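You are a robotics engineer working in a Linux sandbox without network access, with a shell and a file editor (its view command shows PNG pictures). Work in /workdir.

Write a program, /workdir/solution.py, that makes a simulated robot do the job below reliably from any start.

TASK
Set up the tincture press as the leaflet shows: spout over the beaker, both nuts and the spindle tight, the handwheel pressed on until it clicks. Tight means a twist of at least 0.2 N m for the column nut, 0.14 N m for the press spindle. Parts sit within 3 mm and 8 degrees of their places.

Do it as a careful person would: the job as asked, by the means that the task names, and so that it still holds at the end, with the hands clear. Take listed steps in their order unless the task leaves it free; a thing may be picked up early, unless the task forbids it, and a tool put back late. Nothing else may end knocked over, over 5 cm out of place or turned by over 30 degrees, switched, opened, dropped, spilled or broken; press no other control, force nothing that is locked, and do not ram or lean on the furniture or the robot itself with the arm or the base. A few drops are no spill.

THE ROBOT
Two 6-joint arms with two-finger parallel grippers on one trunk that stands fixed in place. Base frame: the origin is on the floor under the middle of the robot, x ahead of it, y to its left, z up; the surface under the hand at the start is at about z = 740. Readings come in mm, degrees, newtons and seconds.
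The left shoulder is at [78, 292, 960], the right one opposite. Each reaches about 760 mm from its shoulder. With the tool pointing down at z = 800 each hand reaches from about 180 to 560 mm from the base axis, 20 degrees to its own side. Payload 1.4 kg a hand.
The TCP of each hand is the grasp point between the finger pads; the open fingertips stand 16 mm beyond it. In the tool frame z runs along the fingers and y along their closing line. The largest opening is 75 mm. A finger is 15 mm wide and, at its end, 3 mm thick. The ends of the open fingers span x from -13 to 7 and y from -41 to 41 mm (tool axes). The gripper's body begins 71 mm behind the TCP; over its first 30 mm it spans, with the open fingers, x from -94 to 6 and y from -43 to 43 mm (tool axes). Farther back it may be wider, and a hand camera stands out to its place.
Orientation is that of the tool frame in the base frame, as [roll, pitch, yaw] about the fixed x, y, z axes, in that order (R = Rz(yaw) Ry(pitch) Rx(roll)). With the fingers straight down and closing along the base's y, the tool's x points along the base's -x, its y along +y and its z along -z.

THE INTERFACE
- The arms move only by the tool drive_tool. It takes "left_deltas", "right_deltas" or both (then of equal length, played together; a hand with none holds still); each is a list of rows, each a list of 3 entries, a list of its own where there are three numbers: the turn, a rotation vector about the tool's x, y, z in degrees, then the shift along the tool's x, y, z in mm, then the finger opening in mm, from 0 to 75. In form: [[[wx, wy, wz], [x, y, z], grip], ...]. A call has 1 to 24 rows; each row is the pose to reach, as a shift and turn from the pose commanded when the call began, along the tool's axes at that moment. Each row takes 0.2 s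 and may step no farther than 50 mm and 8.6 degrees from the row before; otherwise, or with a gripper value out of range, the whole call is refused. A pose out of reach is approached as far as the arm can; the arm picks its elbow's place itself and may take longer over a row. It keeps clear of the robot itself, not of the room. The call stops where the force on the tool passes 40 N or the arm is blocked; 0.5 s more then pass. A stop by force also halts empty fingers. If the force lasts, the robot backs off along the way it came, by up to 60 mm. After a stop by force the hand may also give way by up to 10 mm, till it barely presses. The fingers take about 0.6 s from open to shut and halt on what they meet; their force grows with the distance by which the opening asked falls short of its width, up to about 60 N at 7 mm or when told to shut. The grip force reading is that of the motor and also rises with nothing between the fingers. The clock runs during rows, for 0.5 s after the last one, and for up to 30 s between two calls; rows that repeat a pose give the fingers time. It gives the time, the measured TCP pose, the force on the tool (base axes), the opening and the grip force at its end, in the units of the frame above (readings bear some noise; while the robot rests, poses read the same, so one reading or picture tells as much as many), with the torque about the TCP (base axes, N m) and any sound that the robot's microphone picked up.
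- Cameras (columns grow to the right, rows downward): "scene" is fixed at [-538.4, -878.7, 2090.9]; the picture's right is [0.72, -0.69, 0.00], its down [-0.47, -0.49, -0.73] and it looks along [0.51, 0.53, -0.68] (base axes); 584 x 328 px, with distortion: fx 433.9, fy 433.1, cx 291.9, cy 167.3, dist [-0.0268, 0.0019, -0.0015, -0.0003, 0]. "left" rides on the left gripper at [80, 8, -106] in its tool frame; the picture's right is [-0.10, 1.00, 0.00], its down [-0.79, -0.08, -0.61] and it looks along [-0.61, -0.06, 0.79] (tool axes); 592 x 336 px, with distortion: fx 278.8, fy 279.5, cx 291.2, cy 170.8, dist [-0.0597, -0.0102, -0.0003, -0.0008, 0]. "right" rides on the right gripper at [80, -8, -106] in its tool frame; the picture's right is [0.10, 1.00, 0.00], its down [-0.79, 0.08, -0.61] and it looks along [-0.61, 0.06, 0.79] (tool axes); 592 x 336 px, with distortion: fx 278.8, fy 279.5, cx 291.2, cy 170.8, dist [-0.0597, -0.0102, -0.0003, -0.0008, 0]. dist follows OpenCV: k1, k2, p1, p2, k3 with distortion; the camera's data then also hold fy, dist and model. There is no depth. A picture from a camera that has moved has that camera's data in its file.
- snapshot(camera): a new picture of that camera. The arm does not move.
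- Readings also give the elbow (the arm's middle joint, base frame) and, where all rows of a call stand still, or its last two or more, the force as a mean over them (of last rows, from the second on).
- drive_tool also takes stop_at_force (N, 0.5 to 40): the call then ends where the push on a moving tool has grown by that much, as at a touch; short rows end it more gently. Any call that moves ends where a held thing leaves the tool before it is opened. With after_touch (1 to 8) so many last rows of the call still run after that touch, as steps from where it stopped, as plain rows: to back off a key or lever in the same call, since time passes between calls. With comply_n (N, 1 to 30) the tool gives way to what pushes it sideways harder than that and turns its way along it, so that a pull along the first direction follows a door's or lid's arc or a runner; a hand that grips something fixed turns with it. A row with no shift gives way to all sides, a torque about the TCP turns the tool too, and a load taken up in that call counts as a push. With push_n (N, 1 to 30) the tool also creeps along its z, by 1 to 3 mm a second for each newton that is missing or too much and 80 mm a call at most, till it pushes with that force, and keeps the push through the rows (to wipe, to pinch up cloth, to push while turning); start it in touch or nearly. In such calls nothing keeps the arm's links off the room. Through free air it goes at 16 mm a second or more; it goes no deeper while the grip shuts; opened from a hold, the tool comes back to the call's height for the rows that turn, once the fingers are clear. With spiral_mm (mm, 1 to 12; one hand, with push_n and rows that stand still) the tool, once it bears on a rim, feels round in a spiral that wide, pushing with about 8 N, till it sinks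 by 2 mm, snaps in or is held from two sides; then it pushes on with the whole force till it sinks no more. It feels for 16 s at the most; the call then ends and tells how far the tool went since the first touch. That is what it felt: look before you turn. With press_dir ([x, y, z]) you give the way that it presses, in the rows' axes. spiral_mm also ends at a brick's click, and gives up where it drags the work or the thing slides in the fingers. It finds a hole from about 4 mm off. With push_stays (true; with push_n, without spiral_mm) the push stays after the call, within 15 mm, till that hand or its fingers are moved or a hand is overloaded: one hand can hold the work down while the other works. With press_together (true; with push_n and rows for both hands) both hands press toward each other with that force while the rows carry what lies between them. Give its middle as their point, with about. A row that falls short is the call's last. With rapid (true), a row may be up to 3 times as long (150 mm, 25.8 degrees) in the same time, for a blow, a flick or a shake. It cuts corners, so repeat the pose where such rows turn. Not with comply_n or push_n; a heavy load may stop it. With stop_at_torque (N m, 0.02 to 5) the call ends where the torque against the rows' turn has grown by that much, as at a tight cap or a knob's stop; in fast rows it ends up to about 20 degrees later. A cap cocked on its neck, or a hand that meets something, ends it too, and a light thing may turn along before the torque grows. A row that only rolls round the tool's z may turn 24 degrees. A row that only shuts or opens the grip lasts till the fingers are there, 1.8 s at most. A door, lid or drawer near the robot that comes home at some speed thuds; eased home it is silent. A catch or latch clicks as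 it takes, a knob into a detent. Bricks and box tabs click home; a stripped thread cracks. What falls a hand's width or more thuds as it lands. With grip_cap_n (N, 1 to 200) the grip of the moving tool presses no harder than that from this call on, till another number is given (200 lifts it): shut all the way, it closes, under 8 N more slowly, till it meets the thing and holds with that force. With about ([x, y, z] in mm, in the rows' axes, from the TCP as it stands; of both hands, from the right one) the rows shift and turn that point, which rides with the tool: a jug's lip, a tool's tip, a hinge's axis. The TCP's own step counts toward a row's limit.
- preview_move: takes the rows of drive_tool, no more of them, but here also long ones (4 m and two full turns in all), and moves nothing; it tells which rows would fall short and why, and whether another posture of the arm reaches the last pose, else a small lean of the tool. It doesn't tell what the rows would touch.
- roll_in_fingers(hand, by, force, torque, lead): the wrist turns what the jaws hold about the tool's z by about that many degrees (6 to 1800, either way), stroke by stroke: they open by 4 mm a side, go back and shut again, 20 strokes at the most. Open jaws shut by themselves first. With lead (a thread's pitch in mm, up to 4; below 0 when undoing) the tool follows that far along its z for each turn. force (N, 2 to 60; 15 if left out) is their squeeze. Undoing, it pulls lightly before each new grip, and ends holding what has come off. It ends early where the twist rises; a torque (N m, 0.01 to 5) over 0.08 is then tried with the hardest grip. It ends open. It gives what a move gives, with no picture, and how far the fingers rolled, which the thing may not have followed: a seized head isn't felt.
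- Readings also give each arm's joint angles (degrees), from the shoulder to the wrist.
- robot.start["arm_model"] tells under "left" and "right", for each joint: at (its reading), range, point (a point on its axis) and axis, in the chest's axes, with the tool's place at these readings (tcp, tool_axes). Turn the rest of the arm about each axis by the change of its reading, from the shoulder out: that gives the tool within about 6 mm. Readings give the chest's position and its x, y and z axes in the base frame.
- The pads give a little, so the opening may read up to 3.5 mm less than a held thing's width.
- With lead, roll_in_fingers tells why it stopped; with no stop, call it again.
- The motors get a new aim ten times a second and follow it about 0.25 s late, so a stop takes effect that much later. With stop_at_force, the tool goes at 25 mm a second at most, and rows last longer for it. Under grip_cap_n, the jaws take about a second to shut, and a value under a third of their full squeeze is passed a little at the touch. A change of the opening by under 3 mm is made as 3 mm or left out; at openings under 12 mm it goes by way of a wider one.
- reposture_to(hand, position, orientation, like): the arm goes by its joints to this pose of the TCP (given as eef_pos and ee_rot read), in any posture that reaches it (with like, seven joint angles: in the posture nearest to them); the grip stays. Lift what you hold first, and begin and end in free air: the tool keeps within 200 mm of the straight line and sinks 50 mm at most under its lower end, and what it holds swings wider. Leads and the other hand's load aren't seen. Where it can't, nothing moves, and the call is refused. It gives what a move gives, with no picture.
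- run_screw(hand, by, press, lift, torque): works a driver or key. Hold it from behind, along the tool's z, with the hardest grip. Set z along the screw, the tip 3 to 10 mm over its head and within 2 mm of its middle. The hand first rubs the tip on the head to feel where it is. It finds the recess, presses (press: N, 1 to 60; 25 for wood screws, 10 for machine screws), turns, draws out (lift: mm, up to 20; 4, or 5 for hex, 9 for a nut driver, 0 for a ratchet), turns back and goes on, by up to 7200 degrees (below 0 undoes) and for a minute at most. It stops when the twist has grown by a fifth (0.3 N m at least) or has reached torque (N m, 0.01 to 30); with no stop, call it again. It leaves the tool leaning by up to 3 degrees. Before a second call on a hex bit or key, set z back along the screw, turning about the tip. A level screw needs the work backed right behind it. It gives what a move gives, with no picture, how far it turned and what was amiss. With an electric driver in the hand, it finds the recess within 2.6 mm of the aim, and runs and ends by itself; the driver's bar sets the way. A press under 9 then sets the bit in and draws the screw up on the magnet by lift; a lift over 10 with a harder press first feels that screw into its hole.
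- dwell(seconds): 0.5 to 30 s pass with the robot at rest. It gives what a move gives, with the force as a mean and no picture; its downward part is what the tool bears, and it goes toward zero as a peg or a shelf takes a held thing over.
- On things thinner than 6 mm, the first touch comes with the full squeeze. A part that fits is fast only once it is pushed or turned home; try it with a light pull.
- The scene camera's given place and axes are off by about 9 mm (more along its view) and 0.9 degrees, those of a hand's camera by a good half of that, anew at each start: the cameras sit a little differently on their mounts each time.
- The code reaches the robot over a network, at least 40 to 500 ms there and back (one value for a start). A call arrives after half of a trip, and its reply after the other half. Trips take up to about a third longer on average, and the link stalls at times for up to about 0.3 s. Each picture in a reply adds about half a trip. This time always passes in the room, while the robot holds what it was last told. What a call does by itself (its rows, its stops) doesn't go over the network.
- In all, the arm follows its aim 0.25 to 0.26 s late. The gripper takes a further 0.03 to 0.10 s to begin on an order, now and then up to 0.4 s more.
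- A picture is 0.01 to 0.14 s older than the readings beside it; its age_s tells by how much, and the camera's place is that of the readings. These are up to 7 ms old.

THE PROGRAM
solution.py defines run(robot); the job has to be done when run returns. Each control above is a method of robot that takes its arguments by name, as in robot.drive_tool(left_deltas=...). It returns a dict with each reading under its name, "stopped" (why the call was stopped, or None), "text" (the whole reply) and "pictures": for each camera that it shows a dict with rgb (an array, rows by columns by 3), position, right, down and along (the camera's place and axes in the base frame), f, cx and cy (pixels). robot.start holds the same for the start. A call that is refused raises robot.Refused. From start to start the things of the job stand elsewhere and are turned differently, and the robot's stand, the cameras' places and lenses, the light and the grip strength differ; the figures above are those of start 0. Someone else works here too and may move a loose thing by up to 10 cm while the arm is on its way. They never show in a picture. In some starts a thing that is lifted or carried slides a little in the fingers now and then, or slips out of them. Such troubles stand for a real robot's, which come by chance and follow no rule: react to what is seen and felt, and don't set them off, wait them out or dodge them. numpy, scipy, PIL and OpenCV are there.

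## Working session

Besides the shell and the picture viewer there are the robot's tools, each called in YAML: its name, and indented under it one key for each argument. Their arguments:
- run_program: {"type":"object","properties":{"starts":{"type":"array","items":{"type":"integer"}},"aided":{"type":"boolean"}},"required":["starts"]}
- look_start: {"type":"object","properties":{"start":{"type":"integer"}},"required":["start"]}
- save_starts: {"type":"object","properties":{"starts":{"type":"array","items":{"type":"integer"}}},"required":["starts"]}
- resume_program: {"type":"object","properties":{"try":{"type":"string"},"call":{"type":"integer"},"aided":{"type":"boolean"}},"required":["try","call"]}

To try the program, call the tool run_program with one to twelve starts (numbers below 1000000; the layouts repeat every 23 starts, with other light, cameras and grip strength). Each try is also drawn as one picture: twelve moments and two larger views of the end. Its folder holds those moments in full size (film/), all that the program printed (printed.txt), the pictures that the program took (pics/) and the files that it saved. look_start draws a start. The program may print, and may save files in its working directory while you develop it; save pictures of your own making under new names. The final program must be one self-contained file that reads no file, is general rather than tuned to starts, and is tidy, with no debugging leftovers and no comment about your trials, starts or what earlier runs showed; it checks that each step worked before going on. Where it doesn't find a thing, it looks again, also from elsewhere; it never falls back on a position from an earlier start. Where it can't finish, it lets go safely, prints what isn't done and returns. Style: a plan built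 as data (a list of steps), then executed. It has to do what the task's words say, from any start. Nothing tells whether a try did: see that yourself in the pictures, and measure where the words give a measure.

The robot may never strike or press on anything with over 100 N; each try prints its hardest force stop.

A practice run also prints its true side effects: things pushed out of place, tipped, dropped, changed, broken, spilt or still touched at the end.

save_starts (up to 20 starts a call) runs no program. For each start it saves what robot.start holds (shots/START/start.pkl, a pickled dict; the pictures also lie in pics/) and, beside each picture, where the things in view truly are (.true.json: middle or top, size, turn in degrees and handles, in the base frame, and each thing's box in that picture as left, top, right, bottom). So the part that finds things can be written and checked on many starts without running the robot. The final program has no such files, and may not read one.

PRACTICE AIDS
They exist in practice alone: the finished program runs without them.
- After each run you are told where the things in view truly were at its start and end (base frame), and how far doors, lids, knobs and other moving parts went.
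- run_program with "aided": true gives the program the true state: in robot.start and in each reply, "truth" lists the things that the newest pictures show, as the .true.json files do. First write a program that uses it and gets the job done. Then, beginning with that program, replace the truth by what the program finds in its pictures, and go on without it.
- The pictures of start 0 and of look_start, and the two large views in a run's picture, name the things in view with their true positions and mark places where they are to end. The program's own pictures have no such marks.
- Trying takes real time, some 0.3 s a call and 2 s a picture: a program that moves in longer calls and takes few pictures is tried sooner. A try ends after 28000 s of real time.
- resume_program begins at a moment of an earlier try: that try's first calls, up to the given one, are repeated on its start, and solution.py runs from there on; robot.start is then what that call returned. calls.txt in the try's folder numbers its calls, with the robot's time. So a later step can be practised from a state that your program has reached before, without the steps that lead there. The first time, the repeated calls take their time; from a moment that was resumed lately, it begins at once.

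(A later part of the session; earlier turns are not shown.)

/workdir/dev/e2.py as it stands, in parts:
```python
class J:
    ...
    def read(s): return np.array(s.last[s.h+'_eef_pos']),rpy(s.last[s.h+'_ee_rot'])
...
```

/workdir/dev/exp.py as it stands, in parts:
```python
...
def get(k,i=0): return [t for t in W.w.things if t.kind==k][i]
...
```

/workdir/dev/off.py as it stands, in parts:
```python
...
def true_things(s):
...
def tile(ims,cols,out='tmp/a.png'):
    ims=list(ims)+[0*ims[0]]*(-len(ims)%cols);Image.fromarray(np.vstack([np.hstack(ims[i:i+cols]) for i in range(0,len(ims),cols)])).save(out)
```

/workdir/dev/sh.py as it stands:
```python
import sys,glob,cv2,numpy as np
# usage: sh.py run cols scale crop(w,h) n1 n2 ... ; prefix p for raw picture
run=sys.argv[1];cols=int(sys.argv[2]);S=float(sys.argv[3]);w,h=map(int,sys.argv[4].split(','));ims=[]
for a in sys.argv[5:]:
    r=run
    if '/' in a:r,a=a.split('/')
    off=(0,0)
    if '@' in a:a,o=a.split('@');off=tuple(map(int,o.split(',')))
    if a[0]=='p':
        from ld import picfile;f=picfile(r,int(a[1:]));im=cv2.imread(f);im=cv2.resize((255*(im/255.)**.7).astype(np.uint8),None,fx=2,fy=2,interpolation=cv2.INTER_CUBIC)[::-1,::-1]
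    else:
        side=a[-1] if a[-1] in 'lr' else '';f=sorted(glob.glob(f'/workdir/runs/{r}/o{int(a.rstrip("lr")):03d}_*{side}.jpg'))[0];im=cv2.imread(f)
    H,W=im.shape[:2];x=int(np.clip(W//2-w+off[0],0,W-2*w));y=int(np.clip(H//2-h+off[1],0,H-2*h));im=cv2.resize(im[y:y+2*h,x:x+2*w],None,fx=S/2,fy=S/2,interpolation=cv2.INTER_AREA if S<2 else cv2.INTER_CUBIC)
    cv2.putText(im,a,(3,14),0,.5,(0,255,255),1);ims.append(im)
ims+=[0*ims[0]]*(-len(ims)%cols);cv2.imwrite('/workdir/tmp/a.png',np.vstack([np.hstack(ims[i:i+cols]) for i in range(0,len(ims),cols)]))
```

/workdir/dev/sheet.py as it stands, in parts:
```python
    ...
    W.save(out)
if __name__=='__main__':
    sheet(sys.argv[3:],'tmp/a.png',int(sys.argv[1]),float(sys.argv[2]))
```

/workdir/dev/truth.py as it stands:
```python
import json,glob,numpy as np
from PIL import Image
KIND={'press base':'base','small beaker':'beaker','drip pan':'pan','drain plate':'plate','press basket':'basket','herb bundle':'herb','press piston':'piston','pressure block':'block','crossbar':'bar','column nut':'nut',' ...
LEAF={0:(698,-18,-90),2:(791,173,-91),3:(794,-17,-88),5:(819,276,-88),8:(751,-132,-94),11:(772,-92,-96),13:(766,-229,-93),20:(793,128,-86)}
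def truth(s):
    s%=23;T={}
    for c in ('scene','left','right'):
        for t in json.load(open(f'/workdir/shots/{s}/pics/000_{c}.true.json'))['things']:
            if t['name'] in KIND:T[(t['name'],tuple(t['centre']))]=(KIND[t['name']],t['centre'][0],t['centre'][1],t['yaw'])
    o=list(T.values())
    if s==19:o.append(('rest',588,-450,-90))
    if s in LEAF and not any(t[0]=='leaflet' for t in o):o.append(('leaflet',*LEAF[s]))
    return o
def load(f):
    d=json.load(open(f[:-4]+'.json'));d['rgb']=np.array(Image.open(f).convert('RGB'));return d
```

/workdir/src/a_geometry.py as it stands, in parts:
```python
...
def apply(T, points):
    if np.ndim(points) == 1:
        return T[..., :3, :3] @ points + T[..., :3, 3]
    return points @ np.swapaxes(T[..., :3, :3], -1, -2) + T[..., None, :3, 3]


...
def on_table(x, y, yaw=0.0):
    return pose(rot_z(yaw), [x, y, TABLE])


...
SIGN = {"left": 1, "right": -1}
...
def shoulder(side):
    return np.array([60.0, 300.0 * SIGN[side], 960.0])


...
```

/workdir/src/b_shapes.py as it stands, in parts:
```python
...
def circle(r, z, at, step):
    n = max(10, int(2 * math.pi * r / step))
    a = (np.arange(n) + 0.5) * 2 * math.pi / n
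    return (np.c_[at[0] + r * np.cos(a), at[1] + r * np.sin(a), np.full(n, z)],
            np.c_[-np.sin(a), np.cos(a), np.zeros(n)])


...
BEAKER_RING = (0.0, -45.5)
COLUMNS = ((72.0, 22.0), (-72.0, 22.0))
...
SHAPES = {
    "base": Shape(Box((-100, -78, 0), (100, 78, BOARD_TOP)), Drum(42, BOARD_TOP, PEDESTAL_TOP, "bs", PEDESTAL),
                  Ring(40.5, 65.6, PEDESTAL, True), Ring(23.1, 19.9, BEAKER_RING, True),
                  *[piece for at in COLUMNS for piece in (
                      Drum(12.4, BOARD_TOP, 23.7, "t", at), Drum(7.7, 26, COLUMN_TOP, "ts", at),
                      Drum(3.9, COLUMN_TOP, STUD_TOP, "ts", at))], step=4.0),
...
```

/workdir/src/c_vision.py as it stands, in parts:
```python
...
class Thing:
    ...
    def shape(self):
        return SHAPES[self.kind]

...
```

View /workdir/tmp/a.png

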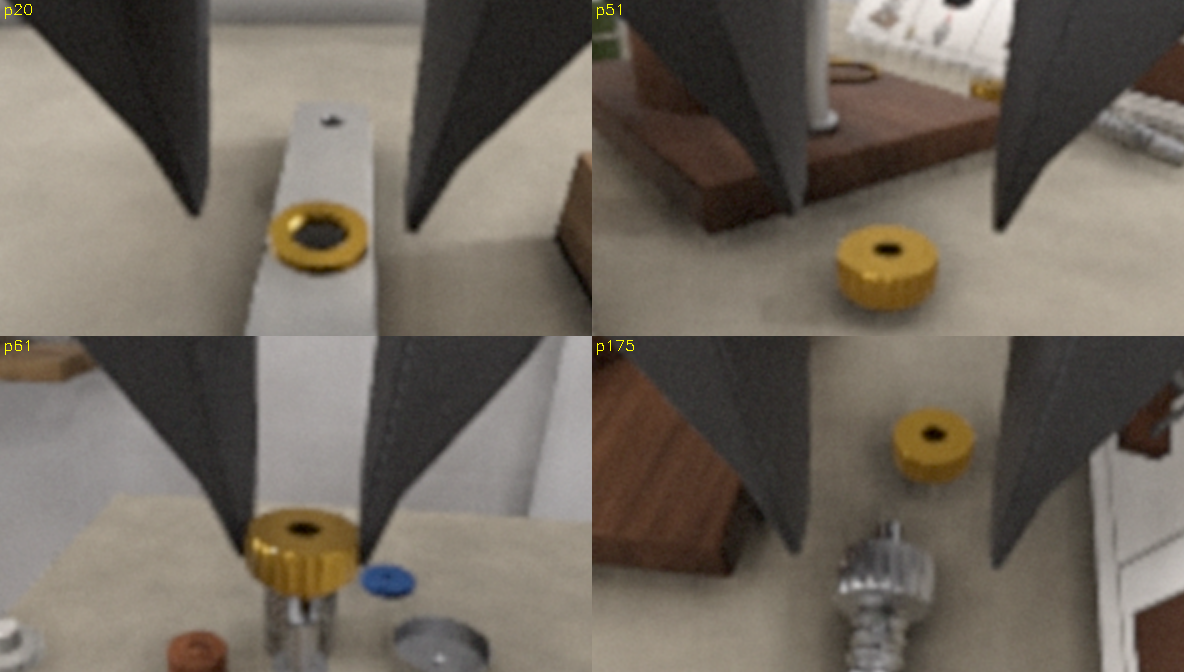

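```bash
cd /workdir; cat > dev/lay.py <<'E'
from off import *
COL=dict(base=(60,60,140),beaker=(200,200,120),pan=(150,150,150),plate=(220,220,220),basket=(100,100,100),herb=(40,140,60),piston=(230,230,255),block=(40,80,180),bar=(180,180,180),nut=(0,200,255),spindle=(255,160,160),wheel=(255,100,0),rest=(0,0,255))
K=.21
def px(p):return np.c_[(820-p[...,1])*K,(860-p[...,0])*K].astype(np.int32)
def draw(T,title,extra=(),s=None):
    im=np.full((int(860*K),int(1700*K),3),30,np.uint8)
    for h in SIGN:
        c=tuple(px(shoulder(h)[None])[0].tolist());cv2.circle(im,c,3,(255,255,255),-1);cv2.circle(im,c,int(480*K),(70,70,70),1)
    for t in T:
        cv2.fillConvexPoly(im,cv2.convexHull(px(apply(t.pose,t.shape.skin))),COL[t.kind])
        if t.kind=='base':
            for c in COLUMNS+(BEAKER_RING,):cv2.circle(im,tuple(px(apply(t.pose,np.r_[c,0])[None])[0].tolist()),2,(255,255,255) if c in COLUMNS else (0,200,255),-1)
    for P in extra:cv2.polylines(im,[cv2.convexHull(px(apply(P,SHAPES['base'].skin)))],True,(0,255,0))
    if s is not None:
        for k,x,y,yaw in truth(s):
            if k=='leaflet':cv2.polylines(im,[px(apply(on_table(x,y,yaw),np.array([[-200,0,0],[200,0,0.]])))],False,(255,255,255))
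    cv2.putText(im,title,(3,14),0,.45,(0,255,255),1);im[-1]=im[:,-1]=120;return im[...,::-1]
if __name__=='__main__':tile([draw(true_things(s),str(s),s=s) for s in range(23)],4)
E
cd dev && python -c "
import os;os.chdir('/workdir');exec(open('dev/lay.py').read())" 2>&1 | tail -3 || true; cd /workdir; PYTHONPATH=dev python dev/lay.py
```

```text
                                   ~~~~^^^^^^^^^^^^^^^^^^^^^^^^^^^
  File "<string>", line 1, in <module>
ModuleNotFoundError: No module named 'off'Traceback (most recent call last):
  File "/workdir/dev/lay.py", line 1, in <module>
    from off import *
  File "/workdir/dev/off.py", line 2, in <module>
    for f in sorted(glob.glob('/workdir/src/[a-y]_*.py')): exec(compile(open(f).read(),f,'exec'))
                                                           ~~~~^^^^^^^^^^^^^^^^^^^^^^^^^^^^^^^^^^
  File "/workdir/src/a_geometry.py", line 6, in <module>
    import cv2
ModuleNotFoundError: No module named 'cv2'
```

View /workdir/tmp/a.png

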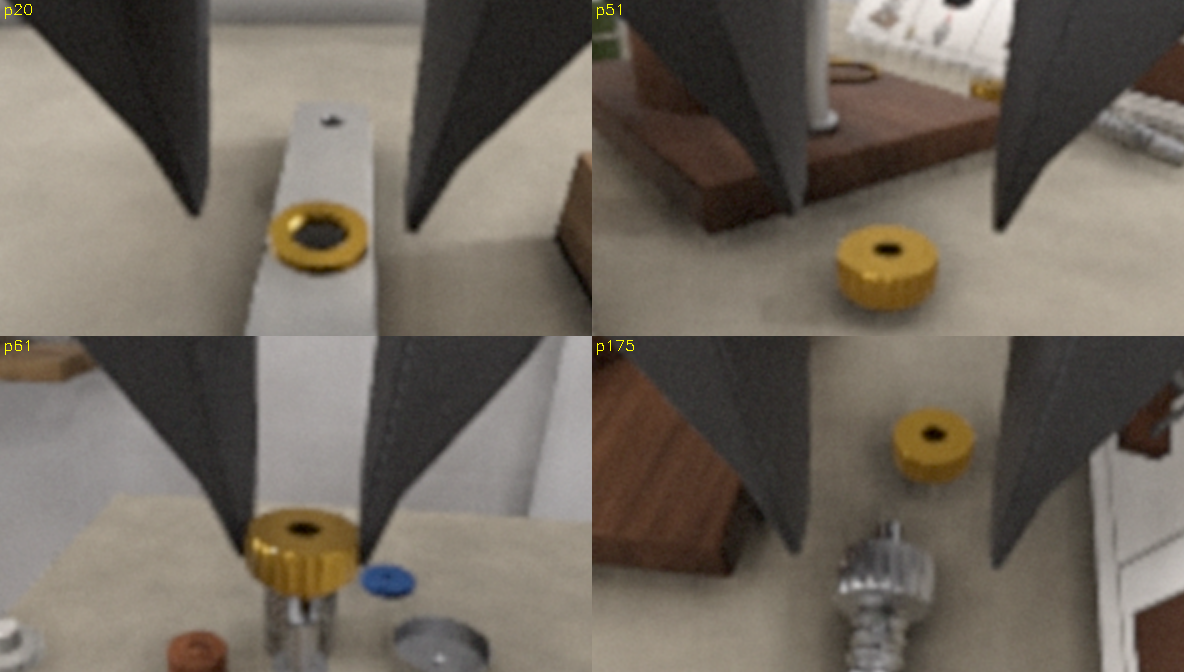

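```bash
cd /workdir; python dev/lay.py
```

```text
(no output)
```

View /workdir/tmp/a.png

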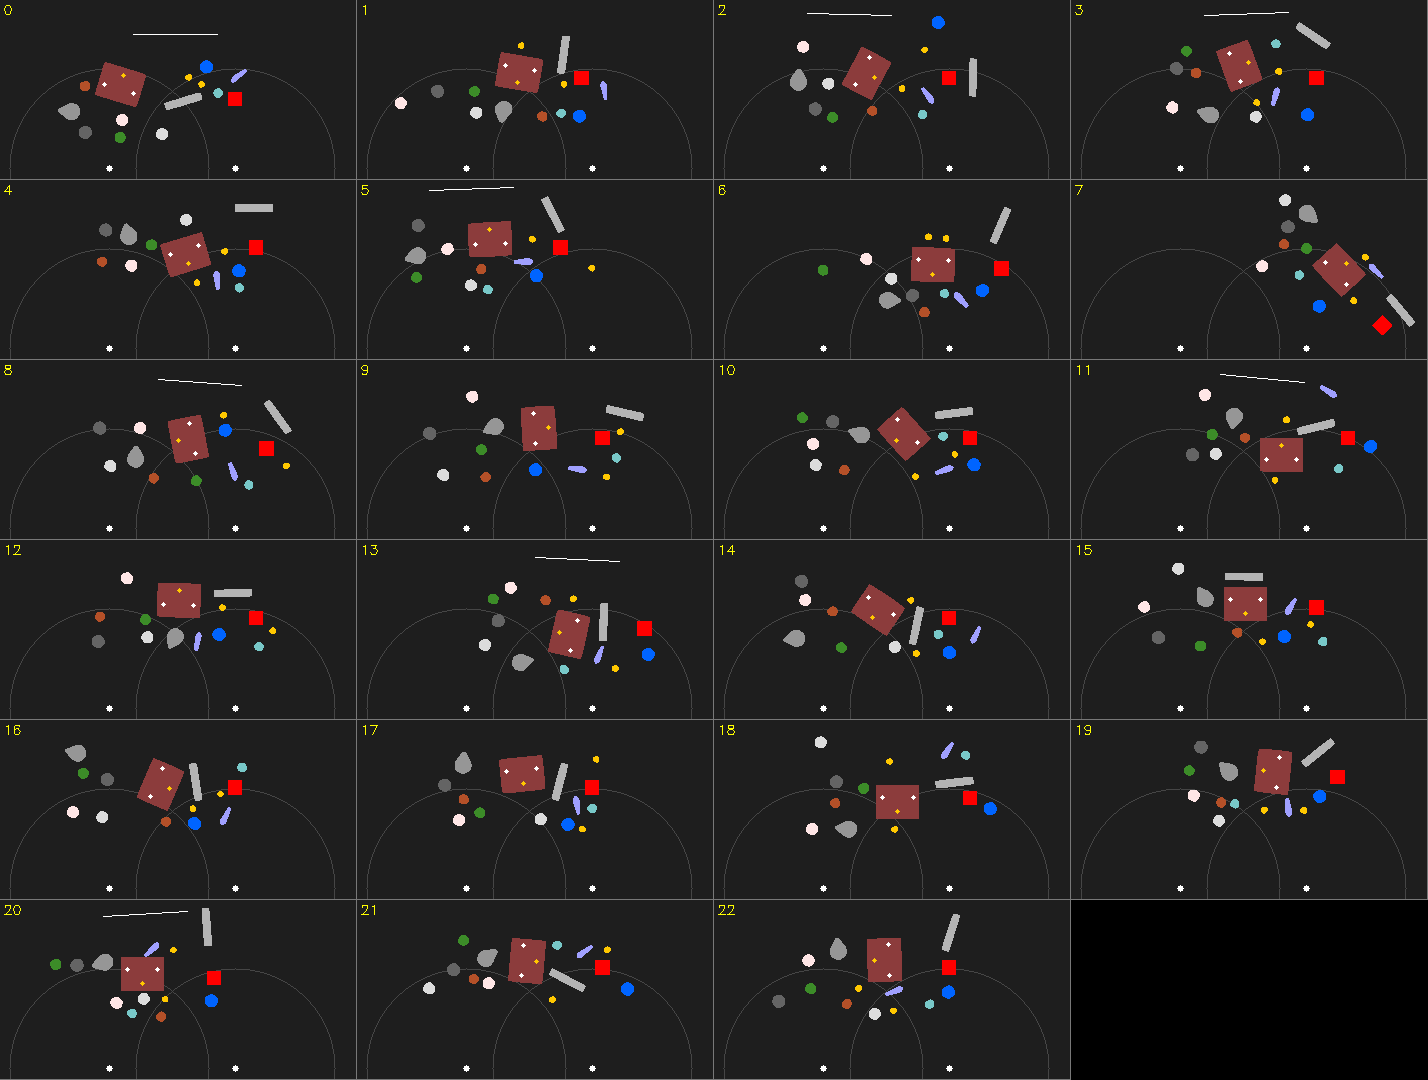

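```bash
cd /workdir; grep -n "see #" runs/013_start7/notes.txt | cut -c1-30 | sed -n '34,48p' | tr '\n' ';';grep -n "see #" runs/013_start13/notes.txt | cut -c1-24 | tr '\n' ';'; python dev/sh.py 013_start7 3 4 110,90 p59 p61@0,60 p69@0,60 p183 p185 p178 013_start21/p45 013_start13/p45 p47
```

```text
69:see # 139 nut r base s0.45 ;71:see # 146 nut r base s0.60 ;73:see # 153 nut r base s0.45 ;75:see # 160 nut r base s0.45 ;77:see # 167 nut r base s0.30 ;79:see # 173 spindle r spindle;80:see # 175 spindle r spindle;81:see # 178 spindle r spindle;82:see # 181 spindle r spindle;85:see # 183 spindle r base s0;87:see # 185 spindle r base s0;89:see # 187 spindle r base s0;91:see # 189 spindle r base s0;93:see # 191 spindle r base s0;96:see # 193 spindle r base s0;2:see # 17 bar r bar s0.;3:see # 19 bar r bar s0.;4:see # 22 bar r bar s0.;5:see # 25 bar r bar s0.;7:see # 27 bar r base s0;9:see # 29 bar r base s0;11:see # 31 bar r base s;13:see # 33 bar r base s;15:see # 35 bar r base s;18:see # 37 bar r base s;21:see # 39 bar r base s;24:see # 42 bar r base s;26:see # 45 bar r base s;28:see # 47 nut r nut s0;29:see # 49 nut r nut s0;30:see # 51 nut r nut s0;31:see # 54 nut r nut s0;34:see # 56 nut r base s;36:see # 58 nut r base s;38:see # 60 nut r base s;40:see # 62 nut r base s;42:see # 64 nut r base s;45:see # 66 nut r base s;48:see # 68 nut r base s;50:see # 73 nut r base s;52:see # 80 nut r base s;54:see # 87 nut r base s;56:see # 94 nut r base s;59:see # 101 nut r base ;61:see # 108 nut r base ;
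```

View /workdir/tmp/a.png

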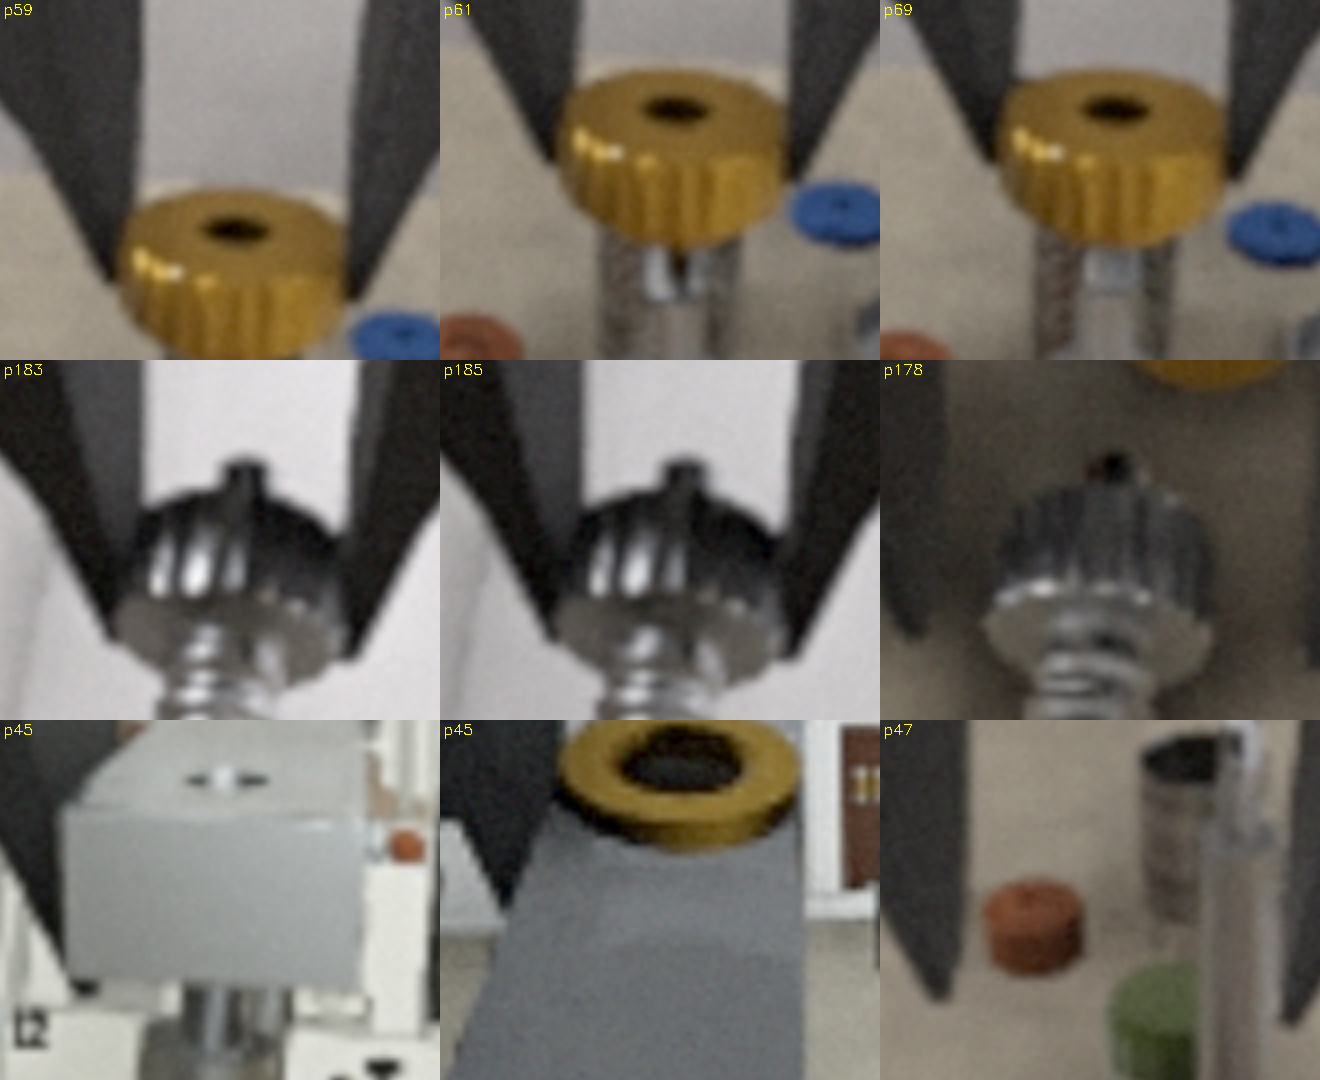

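```bash
cd /workdir; cat dev/e2.py dev/e3.py | cut -c1-260; for r in 005_start11 006_start1 007_start1 008_start1 009_start1; do echo $r; ls runs/$r | tr '\n' ' ' | cut -c1-150; wc -l runs/$r/printed.txt; done
```

```text
class J:
    def __init__(s,robot,h):
        s.r=robot;s.h=h;s.last=robot.start;s.g=75;s.c=None
    def read(s): return np.array(s.last[s.h+'_eef_pos']),rpy(s.last[s.h+'_ee_rot'])
    def q(s): return ik(s.h,*s.read())
    def sync(s,p,R):
        s.last=s.r.reposture_to(hand=s.h,position=list(map(float,p)),orientation=Rot.from_matrix(R).as_euler('xyz',degrees=True).tolist());s.c=ik(s.h,p,R);s.note('sync')
    def note(s,tag):
        LOG.append(dict(tag=tag,h=s.h,c=s.c.copy(),q=s.q(),last={k:v for k,v in s.last.items() if k not in('pictures','truth')}))
    def rows(s,Q,tag='',**kw):
        p,R=fk(s.h,s.c);rows=[]
        for q in Q:
            a,B=fk(s.h,q);rows.append([torv(R.T@B).tolist(),(R.T@(a-p)).tolist(),s.g])
        s.last=s.r.drive_tool(**{s.h+'_deltas':rows},**kw);s.c=np.array(Q[-1]);s.note(tag)
        if s.last['stopped']: print('STOP',tag,s.last['stopped'])
    def to(s,q,n,hold=0,tag=''):
        s.rows([s.c+(q-s.c)*(i+1)/n for i in range(n)]+[q]*hold,tag)
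def run(robot):
    rng=np.random.default_rng(0)
    for h in SIDE:
        s=SIDE[h];a=J(robot,h)
        for k,(p,yaw,pit) in enumerate((([330,300*s,1000],0,20),([450,200*s,1030],-20*s,35),([560,300*s,1050],0,60))):
            p=np.array(p,float);R=Rz(yaw)@Ry(-pit)@DOWN
            if k==0:a.sync(p,R)
            else:a.to(ik(h,p,R),16,3,'big')
            q0=ik(h,p,R)
            for i in range(14):
                a.to(q0+rng.uniform(-3,3,6),3,0,'step')
                if i<4:
                    for j in range(3):a.to(a.c,1,0,'hold')
                else:a.to(a.c,3,0,'hold3')
            for d in (1,-1,1):
                for i in range(14):a.to(a.c+.3*d,1,1,'creep')
            a.to(q0+3,2,2,'pre')
            a.rows([q0+np.array([.8,2.2,2.2,1.6,1.2,1.2])*(1-i/24)*np.cos(i*np.pi/2) for i in range(23)]+[q0],'dither')
        a.to(ik(h,np.array([300,330*s,1000.]),Ry(-20)@DOWN),16,0,'big')
    dump()
import pickle
LOG=[]
class A:
    def __init__(s,robot,h):
        s.r=robot;s.h=h;s.g=75
        p=np.array(robot.start[h+'_eef_pos']);p[2]=max(p[2],995);T=hand_pose(p,0,8 if p[2]<1010 else 15)
        s.r.reposture_to(hand=h,position=p.tolist(),orientation=Rotation.from_matrix(T[:3,:3]).as_euler('xyz',degrees=True).tolist());s.c=solve(h,T)
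    def rows(s,Q):
        I=inverse(forward(s.h,s.c));o=[]
        for q in Q:
            D=I@forward(s.h,q);o.append([rotvec(D[:3,:3]).tolist(),D[:3,3].tolist(),s.g])
        s.c=np.array(Q[-1]);return o
    def need(s,q):
        P=[forward(s.h,s.c+(q-s.c)*t) for t in np.linspace(0,1,11)]
        return int(np.ceil(10*max(max(norm(a[:3,3]-b[:3,3])/46,norm(rotvec(a[:3,:3].T@b[:3,:3]))/8.2) for a,b in zip(P,P[1:]))))
def rq(r,h): return solve(h,pose(Rotation.from_euler('xyz',r[h+'_ee_rot'],degrees=True).as_matrix(),r[h+'_eef_pos']))
def run(robot):
    arms=[A(robot,h) for h in SIGN]
    def drive(paths): return robot.drive_tool(**{a.h+'_deltas':a.rows(p) for a,p in zip(arms,paths)})
    def both(Q,hold=1):
        n=max(a.need(q) for a,q in zip(arms,Q))
        return drive([[a.c+(q-a.c)*(i+1)/n for i in range(n)]+[q]*hold for a,q in zip(arms,Q)])
    LOG.append(dict(tag='start',start=robot.start))
    for L,R in (((337,460,-30,0),(337,-140,-30,0)),((380,300,-35,3),(380,-380,-75,8)),((230,330,10,0),(300,-300,-25,0)),((360,310,50,2),(210,-440,15,0)),((337,140,25,0),(337,-460,30,0))):
        r=both([solve(h,hand_pose([x,y,1000],yaw,pit)) for h,(x,y,yaw,pit) in zip(SIGN,(L,R))])
        if r['stopped']:print('STOP',r['stopped'])
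        for h in SIGN:
            s=robot.snapshot(camera=h);LOG.append(dict(tag='pic',h=h,read={k:v for k,v in r.items() if k not in('pictures','truth')},snap={k:v for k,v in s.items() if k!='pictures'},pic=s['pictures'][h]))
    Q0=[solve('left',hand_pose([450,200,1020],-20,30)),solve('right',hand_pose([430,-230,1020],20,25))]
    both(Q0);rng=np.random.default_rng();d=np.array([.5,1.2,1.05,1.15,.78,.72])
    V={1:np.linspace(2.5,.8,8)*(-1)**np.arange(8),2:np.linspace(4,1,8)*(-1)**np.arange(8),3:np.linspace(1.6,.7,12)*np.cos(np.arange(12)*np.pi/2),4:np.linspace(3,.8,14)*(-1)**np.arange(14),5:np.linspace(1.5,.7,9)*np.array([1,1,-1,-1,1,1,-1,-1,1]),6:np.linspace(
    for rep in range(2):
        for v in range(7):
            Q=[q+rng.uniform(-2.5,2.5,6) for q in Q0];P=[]
            for a,q in zip(arms,Q):
                if v==0:
                    e=q+np.sign(q-a.c)*[.25,.7,.65,.7,.5,.5];P.append([(a.c+e)/2,e,e])
                else:P.append([(a.c+q)/2,q]+[q+k*d*[1,1,-1,1,1,1] for k in V[v]]+[q])
            r=drive(P)
            for a,q in zip(arms,Q):LOG.append(dict(tag='dither',v=v,h=a.h,err=rq(r,a.h)-q,q=q))
    pickle.dump(LOG,open('log.pkl','wb'))
005_start11
calls.txt film film.png log.pkl pics printed.txt solution.py 
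25 runs/005_start11/printed.txt
006_start1
calls.txt film film.png pics printed.txt solution.py 
63 runs/006_start1/printed.txt
007_start1
calls.txt film film.png log.pkl pics printed.txt solution.py 
2 runs/007_start1/printed.txt
008_start1
calls.txt film film.png log.pkl pics printed.txt solution.py 
6 runs/008_start1/printed.txt
009_start1
calls.txt film film.png log.pkl pics printed.txt solution.py 
0 runs/009_start1/printed.txt
```

```bash
cd /workdir; cat > tmp/t3.py <<'E'
import pickle,numpy as np
np.set_printoptions(precision=2,suppress=True,linewidth=200)
for r in ('007_start1','008_start1','005_start11'):
    L=pickle.load(open(f'runs/{r}/log.pkl','rb'))
    C=[d for d in L if d.get('tag')=='creep']
    if C:
        print(r,len(C))
        for b in (1,):
            S=C[42*b+14:42*b+42]
            for j in range(6):print('J',j+1,'moves',np.diff([d['q'][j] for d in S]).round(2).tolist());print('    lag',[round(float(d['c'][j]-d['q'][j]),2) for d in S[5:14]])
        break
E
python tmp/t3.py
```

```text
(no output)
```

```bash
cd /workdir; cat > tmp/t3.py <<'E'
import pickle,glob,numpy as np
np.set_printoptions(precision=2,suppress=True,linewidth=200)
for r in sorted(glob.glob('runs/*/log.pkl')):
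    L=pickle.load(open(r,'rb'))
    C=[d for d in L if d.get('tag')=='creep'];print(r,len(C),set(d.get('tag') for d in L))
    if C:
        for b in (1,):
            S=C[42*b+14:42*b+42]
            for j in range(6):print('J',j+1,'moves',np.diff([d['q'][j] for d in S]).round(2).tolist());print('    lag',[round(float(d['c'][j]-d['q'][j]),2) for d in S[5:14]])
        break
E
python tmp/t3.py
```

```text
runs/005_start11/log.pkl 0 {''}
runs/007_start1/log.pkl 0 {'drip pan', 'handwheel', 'herb bundle', 'gen', 'drain plate', 'base', 'screw rest', 'pressure block', 'bar', 'press basket', 'press spindle', 'column nut', 'small beaker', 'press piston'}
runs/008_start1/log.pkl 0 {'other', 'finger'}
runs/009_start1/log.pkl 252 {'pre', 'hold3', 'hold', 'creep', 'sync', 'big', 'dither', 'step'}
J 1 moves [-0.24, -0.14, -0.46, -0.32, -0.15, -0.23, -0.47, -0.19, -0.45, -0.25, -0.19, -0.21, -0.58, 0.17, 0.17, 0.07, 0.43, 0.18, 0.34, 0.4, 0.31, 0.29, 0.28, 0.27, 0.1, 0.54, 0.21]
    lag [-0.27, -0.34, -0.17, -0.28, -0.13, -0.18, -0.29, -0.38, -0.11]
J 2 moves [0.08, -0.11, -0.01, 0.05, -0.08, 0.03, -0.04, -0.48, 0.05, -0.76, -0.22, -0.02, -0.35, -0.02, 0.05, -0.0, 0.05, -0.03, 0.01, -0.05, 0.77, 0.02, 0.24, 0.41, 0.12, 0.23, 0.41]
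    lag [-0.46, -0.79, -1.06, -0.88, -1.23, -0.77, -0.85, -1.12, -1.08]
J 3 moves [-0.04, 0.11, -0.01, -0.18, 0.02, -0.39, -0.41, -0.2, -0.37, -0.23, -0.26, -0.34, -0.29, 0.06, -0.11, 0.03, -0.04, 0.26, 0.06, 0.26, 0.12, 0.48, 0.08, 0.19, 0.7, 0.04, 0.49]
    lag [-1.24, -1.15, -1.04, -1.14, -1.08, -1.15, -1.19, -1.15, -1.16]
J 4 moves [0.07, -0.1, -0.07, -0.46, -0.33, -0.03, -0.03, -0.61, -0.16, -0.39, -0.4, -0.01, -0.31, -0.14, 0.16, -0.03, 0.06, -0.05, 0.2, 0.07, 0.58, -0.02, 0.36, 0.48, 0.17, 0.41, 0.4]
    lag [-0.37, -0.64, -0.91, -0.6, -0.75, -0.65, -0.55, -0.84, -0.82]
J 5 moves [-0.11, 0.02, -0.37, -0.25, -0.19, -0.13, -0.65, -0.18, -0.36, -0.19, -0.32, -0.1, -0.52, 0.13, -0.01, 0.03, 0.31, 0.09, 0.32, 0.4, 0.26, 0.24, 0.27, 0.42, 0.08, 0.67, 0.1]
    lag [-0.51, -0.68, -0.33, -0.45, -0.39, -0.49, -0.48, -0.67, -0.46]
J 6 moves [-0.03, 0.06, -0.43, -0.39, -0.23, -0.3, -0.34, -0.35, -0.32, -0.29, -0.15, -0.36, -0.49, 0.06, -0.03, 0.06, 0.38, 0.33, 0.39, 0.17, 0.43, 0.26, 0.34, 0.25, 0.19, 0.4, 0.29]
    lag [-0.47, -0.47, -0.43, -0.38, -0.37, -0.37, -0.52, -0.46, -0.28]
```

```bash
cd /workdir; python - <<'E'
import json
seen={}
for s in (0,1,2,3):
  for c in ('scene','left','right'):
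    for t in json.load(open(f'shots/{s}/pics/000_{c}.true.json'))['things']:
        if t['name'] not in seen: seen[t['name']]=1;print({k:v for k,v in t.items() if k!='box'})
E
grep -h "open [0-9]" runs/012_start6/notes.txt | sed 's/.*open/open/' | tr '\n' ';' | cut -c1-600; ls runs/012_start6/o*.jpg | sed 's/.*\/o//;s/.jpg//' | tr '\n' ' '
```

```text
{'name': 'press base', 'centre': [457.0, 246.0, 842.0], 'size': [200.0, 156.0, 205.0], 'yaw': 73.0, 'tilt': 0, 'foot_top_z': [740.0, 945.0]}
{'name': 'small beaker', 'centre': [417.0, -218.0, 760.0], 'size': [40.0, 40.0, 40.0], 'yaw': -19.0, 'tilt': 0, 'foot_top_z': [740.0, 780.0]}
{'name': 'drip pan', 'centre': [329.0, 490.0, 751.0], 'size': [76.0, 100.0, 22.0], 'yaw': 174.0, 'tilt': 0, 'foot_top_z': [740.0, 762.0], 'handles': [[333.0, 527.0, 751.0]]}
{'name': 'drain plate', 'centre': [221.0, 49.0, 745.0], 'size': [53.0, 53.0, 10.0], 'yaw': 31.0, 'tilt': 0, 'foot_top_z': [740.0, 750.0]}
{'name': 'press basket', 'centre': [230.0, 414.0, 775.0], 'size': [58.0, 58.0, 70.0], 'yaw': 6.0, 'tilt': 0, 'foot_top_z': [740.0, 810.0]}
{'name': 'herb bundle', 'centre': [205.0, 248.0, 764.0], 'size': [48.0, 49.0, 48.0], 'yaw': 132.0, 'tilt': 0, 'foot_top_z': [740.0, 788.0]}
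{'name': 'press piston', 'centre': [289.0, 238.0, 755.0], 'size': [53.0, 53.0, 30.0], 'yaw': 96.0, 'tilt': 0, 'foot_top_z': [740.0, 769.0]}
{'name': 'pressure block', 'centre': [449.0, 415.0, 752.0], 'size': [44.0, 44.0, 24.0], 'yaw': 32.0, 'tilt': 0, 'foot_top_z': [740.0, 764.0]}
{'name': 'crossbar', 'centre': [377.0, -53.0, 751.0], 'size': [176.0, 30.0, 22.0], 'yaw': 107.0, 'tilt': 0, 'foot_top_z': [740.0, 762.0]}
{'name': 'column nut', 'centre': [459.0, -140.0, 747.0], 'size': [28.0, 28.0, 14.0], 'yaw': -107.0, 'tilt': 0, 'foot_top_z': [740.0, 754.0]}
{'name': 'press spindle', 'centre': [499.0, -317.0, 751.0], 'size': [26.0, 26.0, 85.0], 'yaw': -51.0, 'tilt': 83, 'foot_top_z': [733.0, 768.0]}
{'name': 'handwheel', 'centre': [542.0, -163.0, 749.0], 'size': [58.0, 58.0, 18.0], 'yaw': -32.0, 'tilt': 0, 'foot_top_z': [740.0, 758.0]}
{'name': 'screw rest', 'centre': [388.0, -300.0, 757.0], 'size': [64.0, 64.0, 34.0], 'yaw': -90.0, 'tilt': 0, 'foot_top_z': [740.0, 774.0]}
{'name': 'cleaning cloth', 'centre': [383.0, -692.0, 921.0], 'corners': [[462.0, -618.0, 918.0], [294.0, -632.0, 922.0], [311.0, -765.0, 937.0], [454.0, -766.0, 914.0]], 'top_z': 945.0, 'own_corners': [[313.0, -614.0, 913.0], [309.0, -624.0, 919.0], [294.0, -632.0, 922.0], [318.0, -613.0, 929.0]], 'lies_open': 0.27}
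{'name': 'watering can', 'centre': [628.0, -700.0, 1061.0], 'size': [321.0, 148.0, 302.0], 'yaw': 0.0, 'tilt': 0, 'foot_top_z': [910.0, 1212.0], 'handles': [[660.0, -700.0, 1199.0]]}
open 39.2 13.5;open 39.2 14.1;open 39.2 13.2;open 3.2 30.6;open 3.2 30.9;open 3.2 30.7;open 51.1 28.6;open 51.1 28.7;open 50.8 27.9;open 58.0 19.6;open 58.0 19.6;open 58.0 19.6;open 48.2 5.3;open 48.2 5.4;open 0.0 5.5;open 0.0 5.8;open 0.0 5.5;
014_survey_l 014_survey_r 017_beaker_r 019_beaker_r 021_beaker_r 024_beaker_r 026_beaker_r 028_beaker_r 030_beaker_r 032_beaker_r 034_beaker_r 037_beaker_r 040_pan_l 042_pan_l 044_pan_l 047_pan_l 049_pan_l 053_pan_l 056_pan_r 058_pan_r 060_pan_r 063_pan_r 065_pan_r 067_pan_r 069_pan_r 071_pan_r 073_pan_r 075_pan_r 078_pan_r 080_plate_r 082_plate_r 084_plate_r 087_plate_r 089_plate_r 091_plate_r 093_plate_r 095_plate_r 097_plate_r 099_plate_r 102_plate_r 104_basket_r 106_basket_r 108_basket_r 111_basket_r 113_basket_r 115_basket_r 117_basket_r 119_basket_r 121_basket_r 123_basket_r 126_basket_r 128_herb_r 130_herb_r 132_herb_r 135_herb_r 137_herb_r 139_herb_r 141_herb_r 143_herb_r 145_herb_r 148_herb_r 150_piston_r 152_piston_r 154_piston_r 157_piston_r 159_piston_r 161_piston_r 163_piston_r 165_piston_r 167_piston_r 169_piston_r 172_piston_r 174_block_r 
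```

```bash
cd /workdir; python dev/sh.py 013_start7 3 4 110,90 p59@330,100 012_start6/p152 012_start6/p150 012_start6/p82 012_start6/p87 012_start6/p172 012_start6/p58 012_start6/p78@0,60 012_start6/p130
```

```text
(no output)
```

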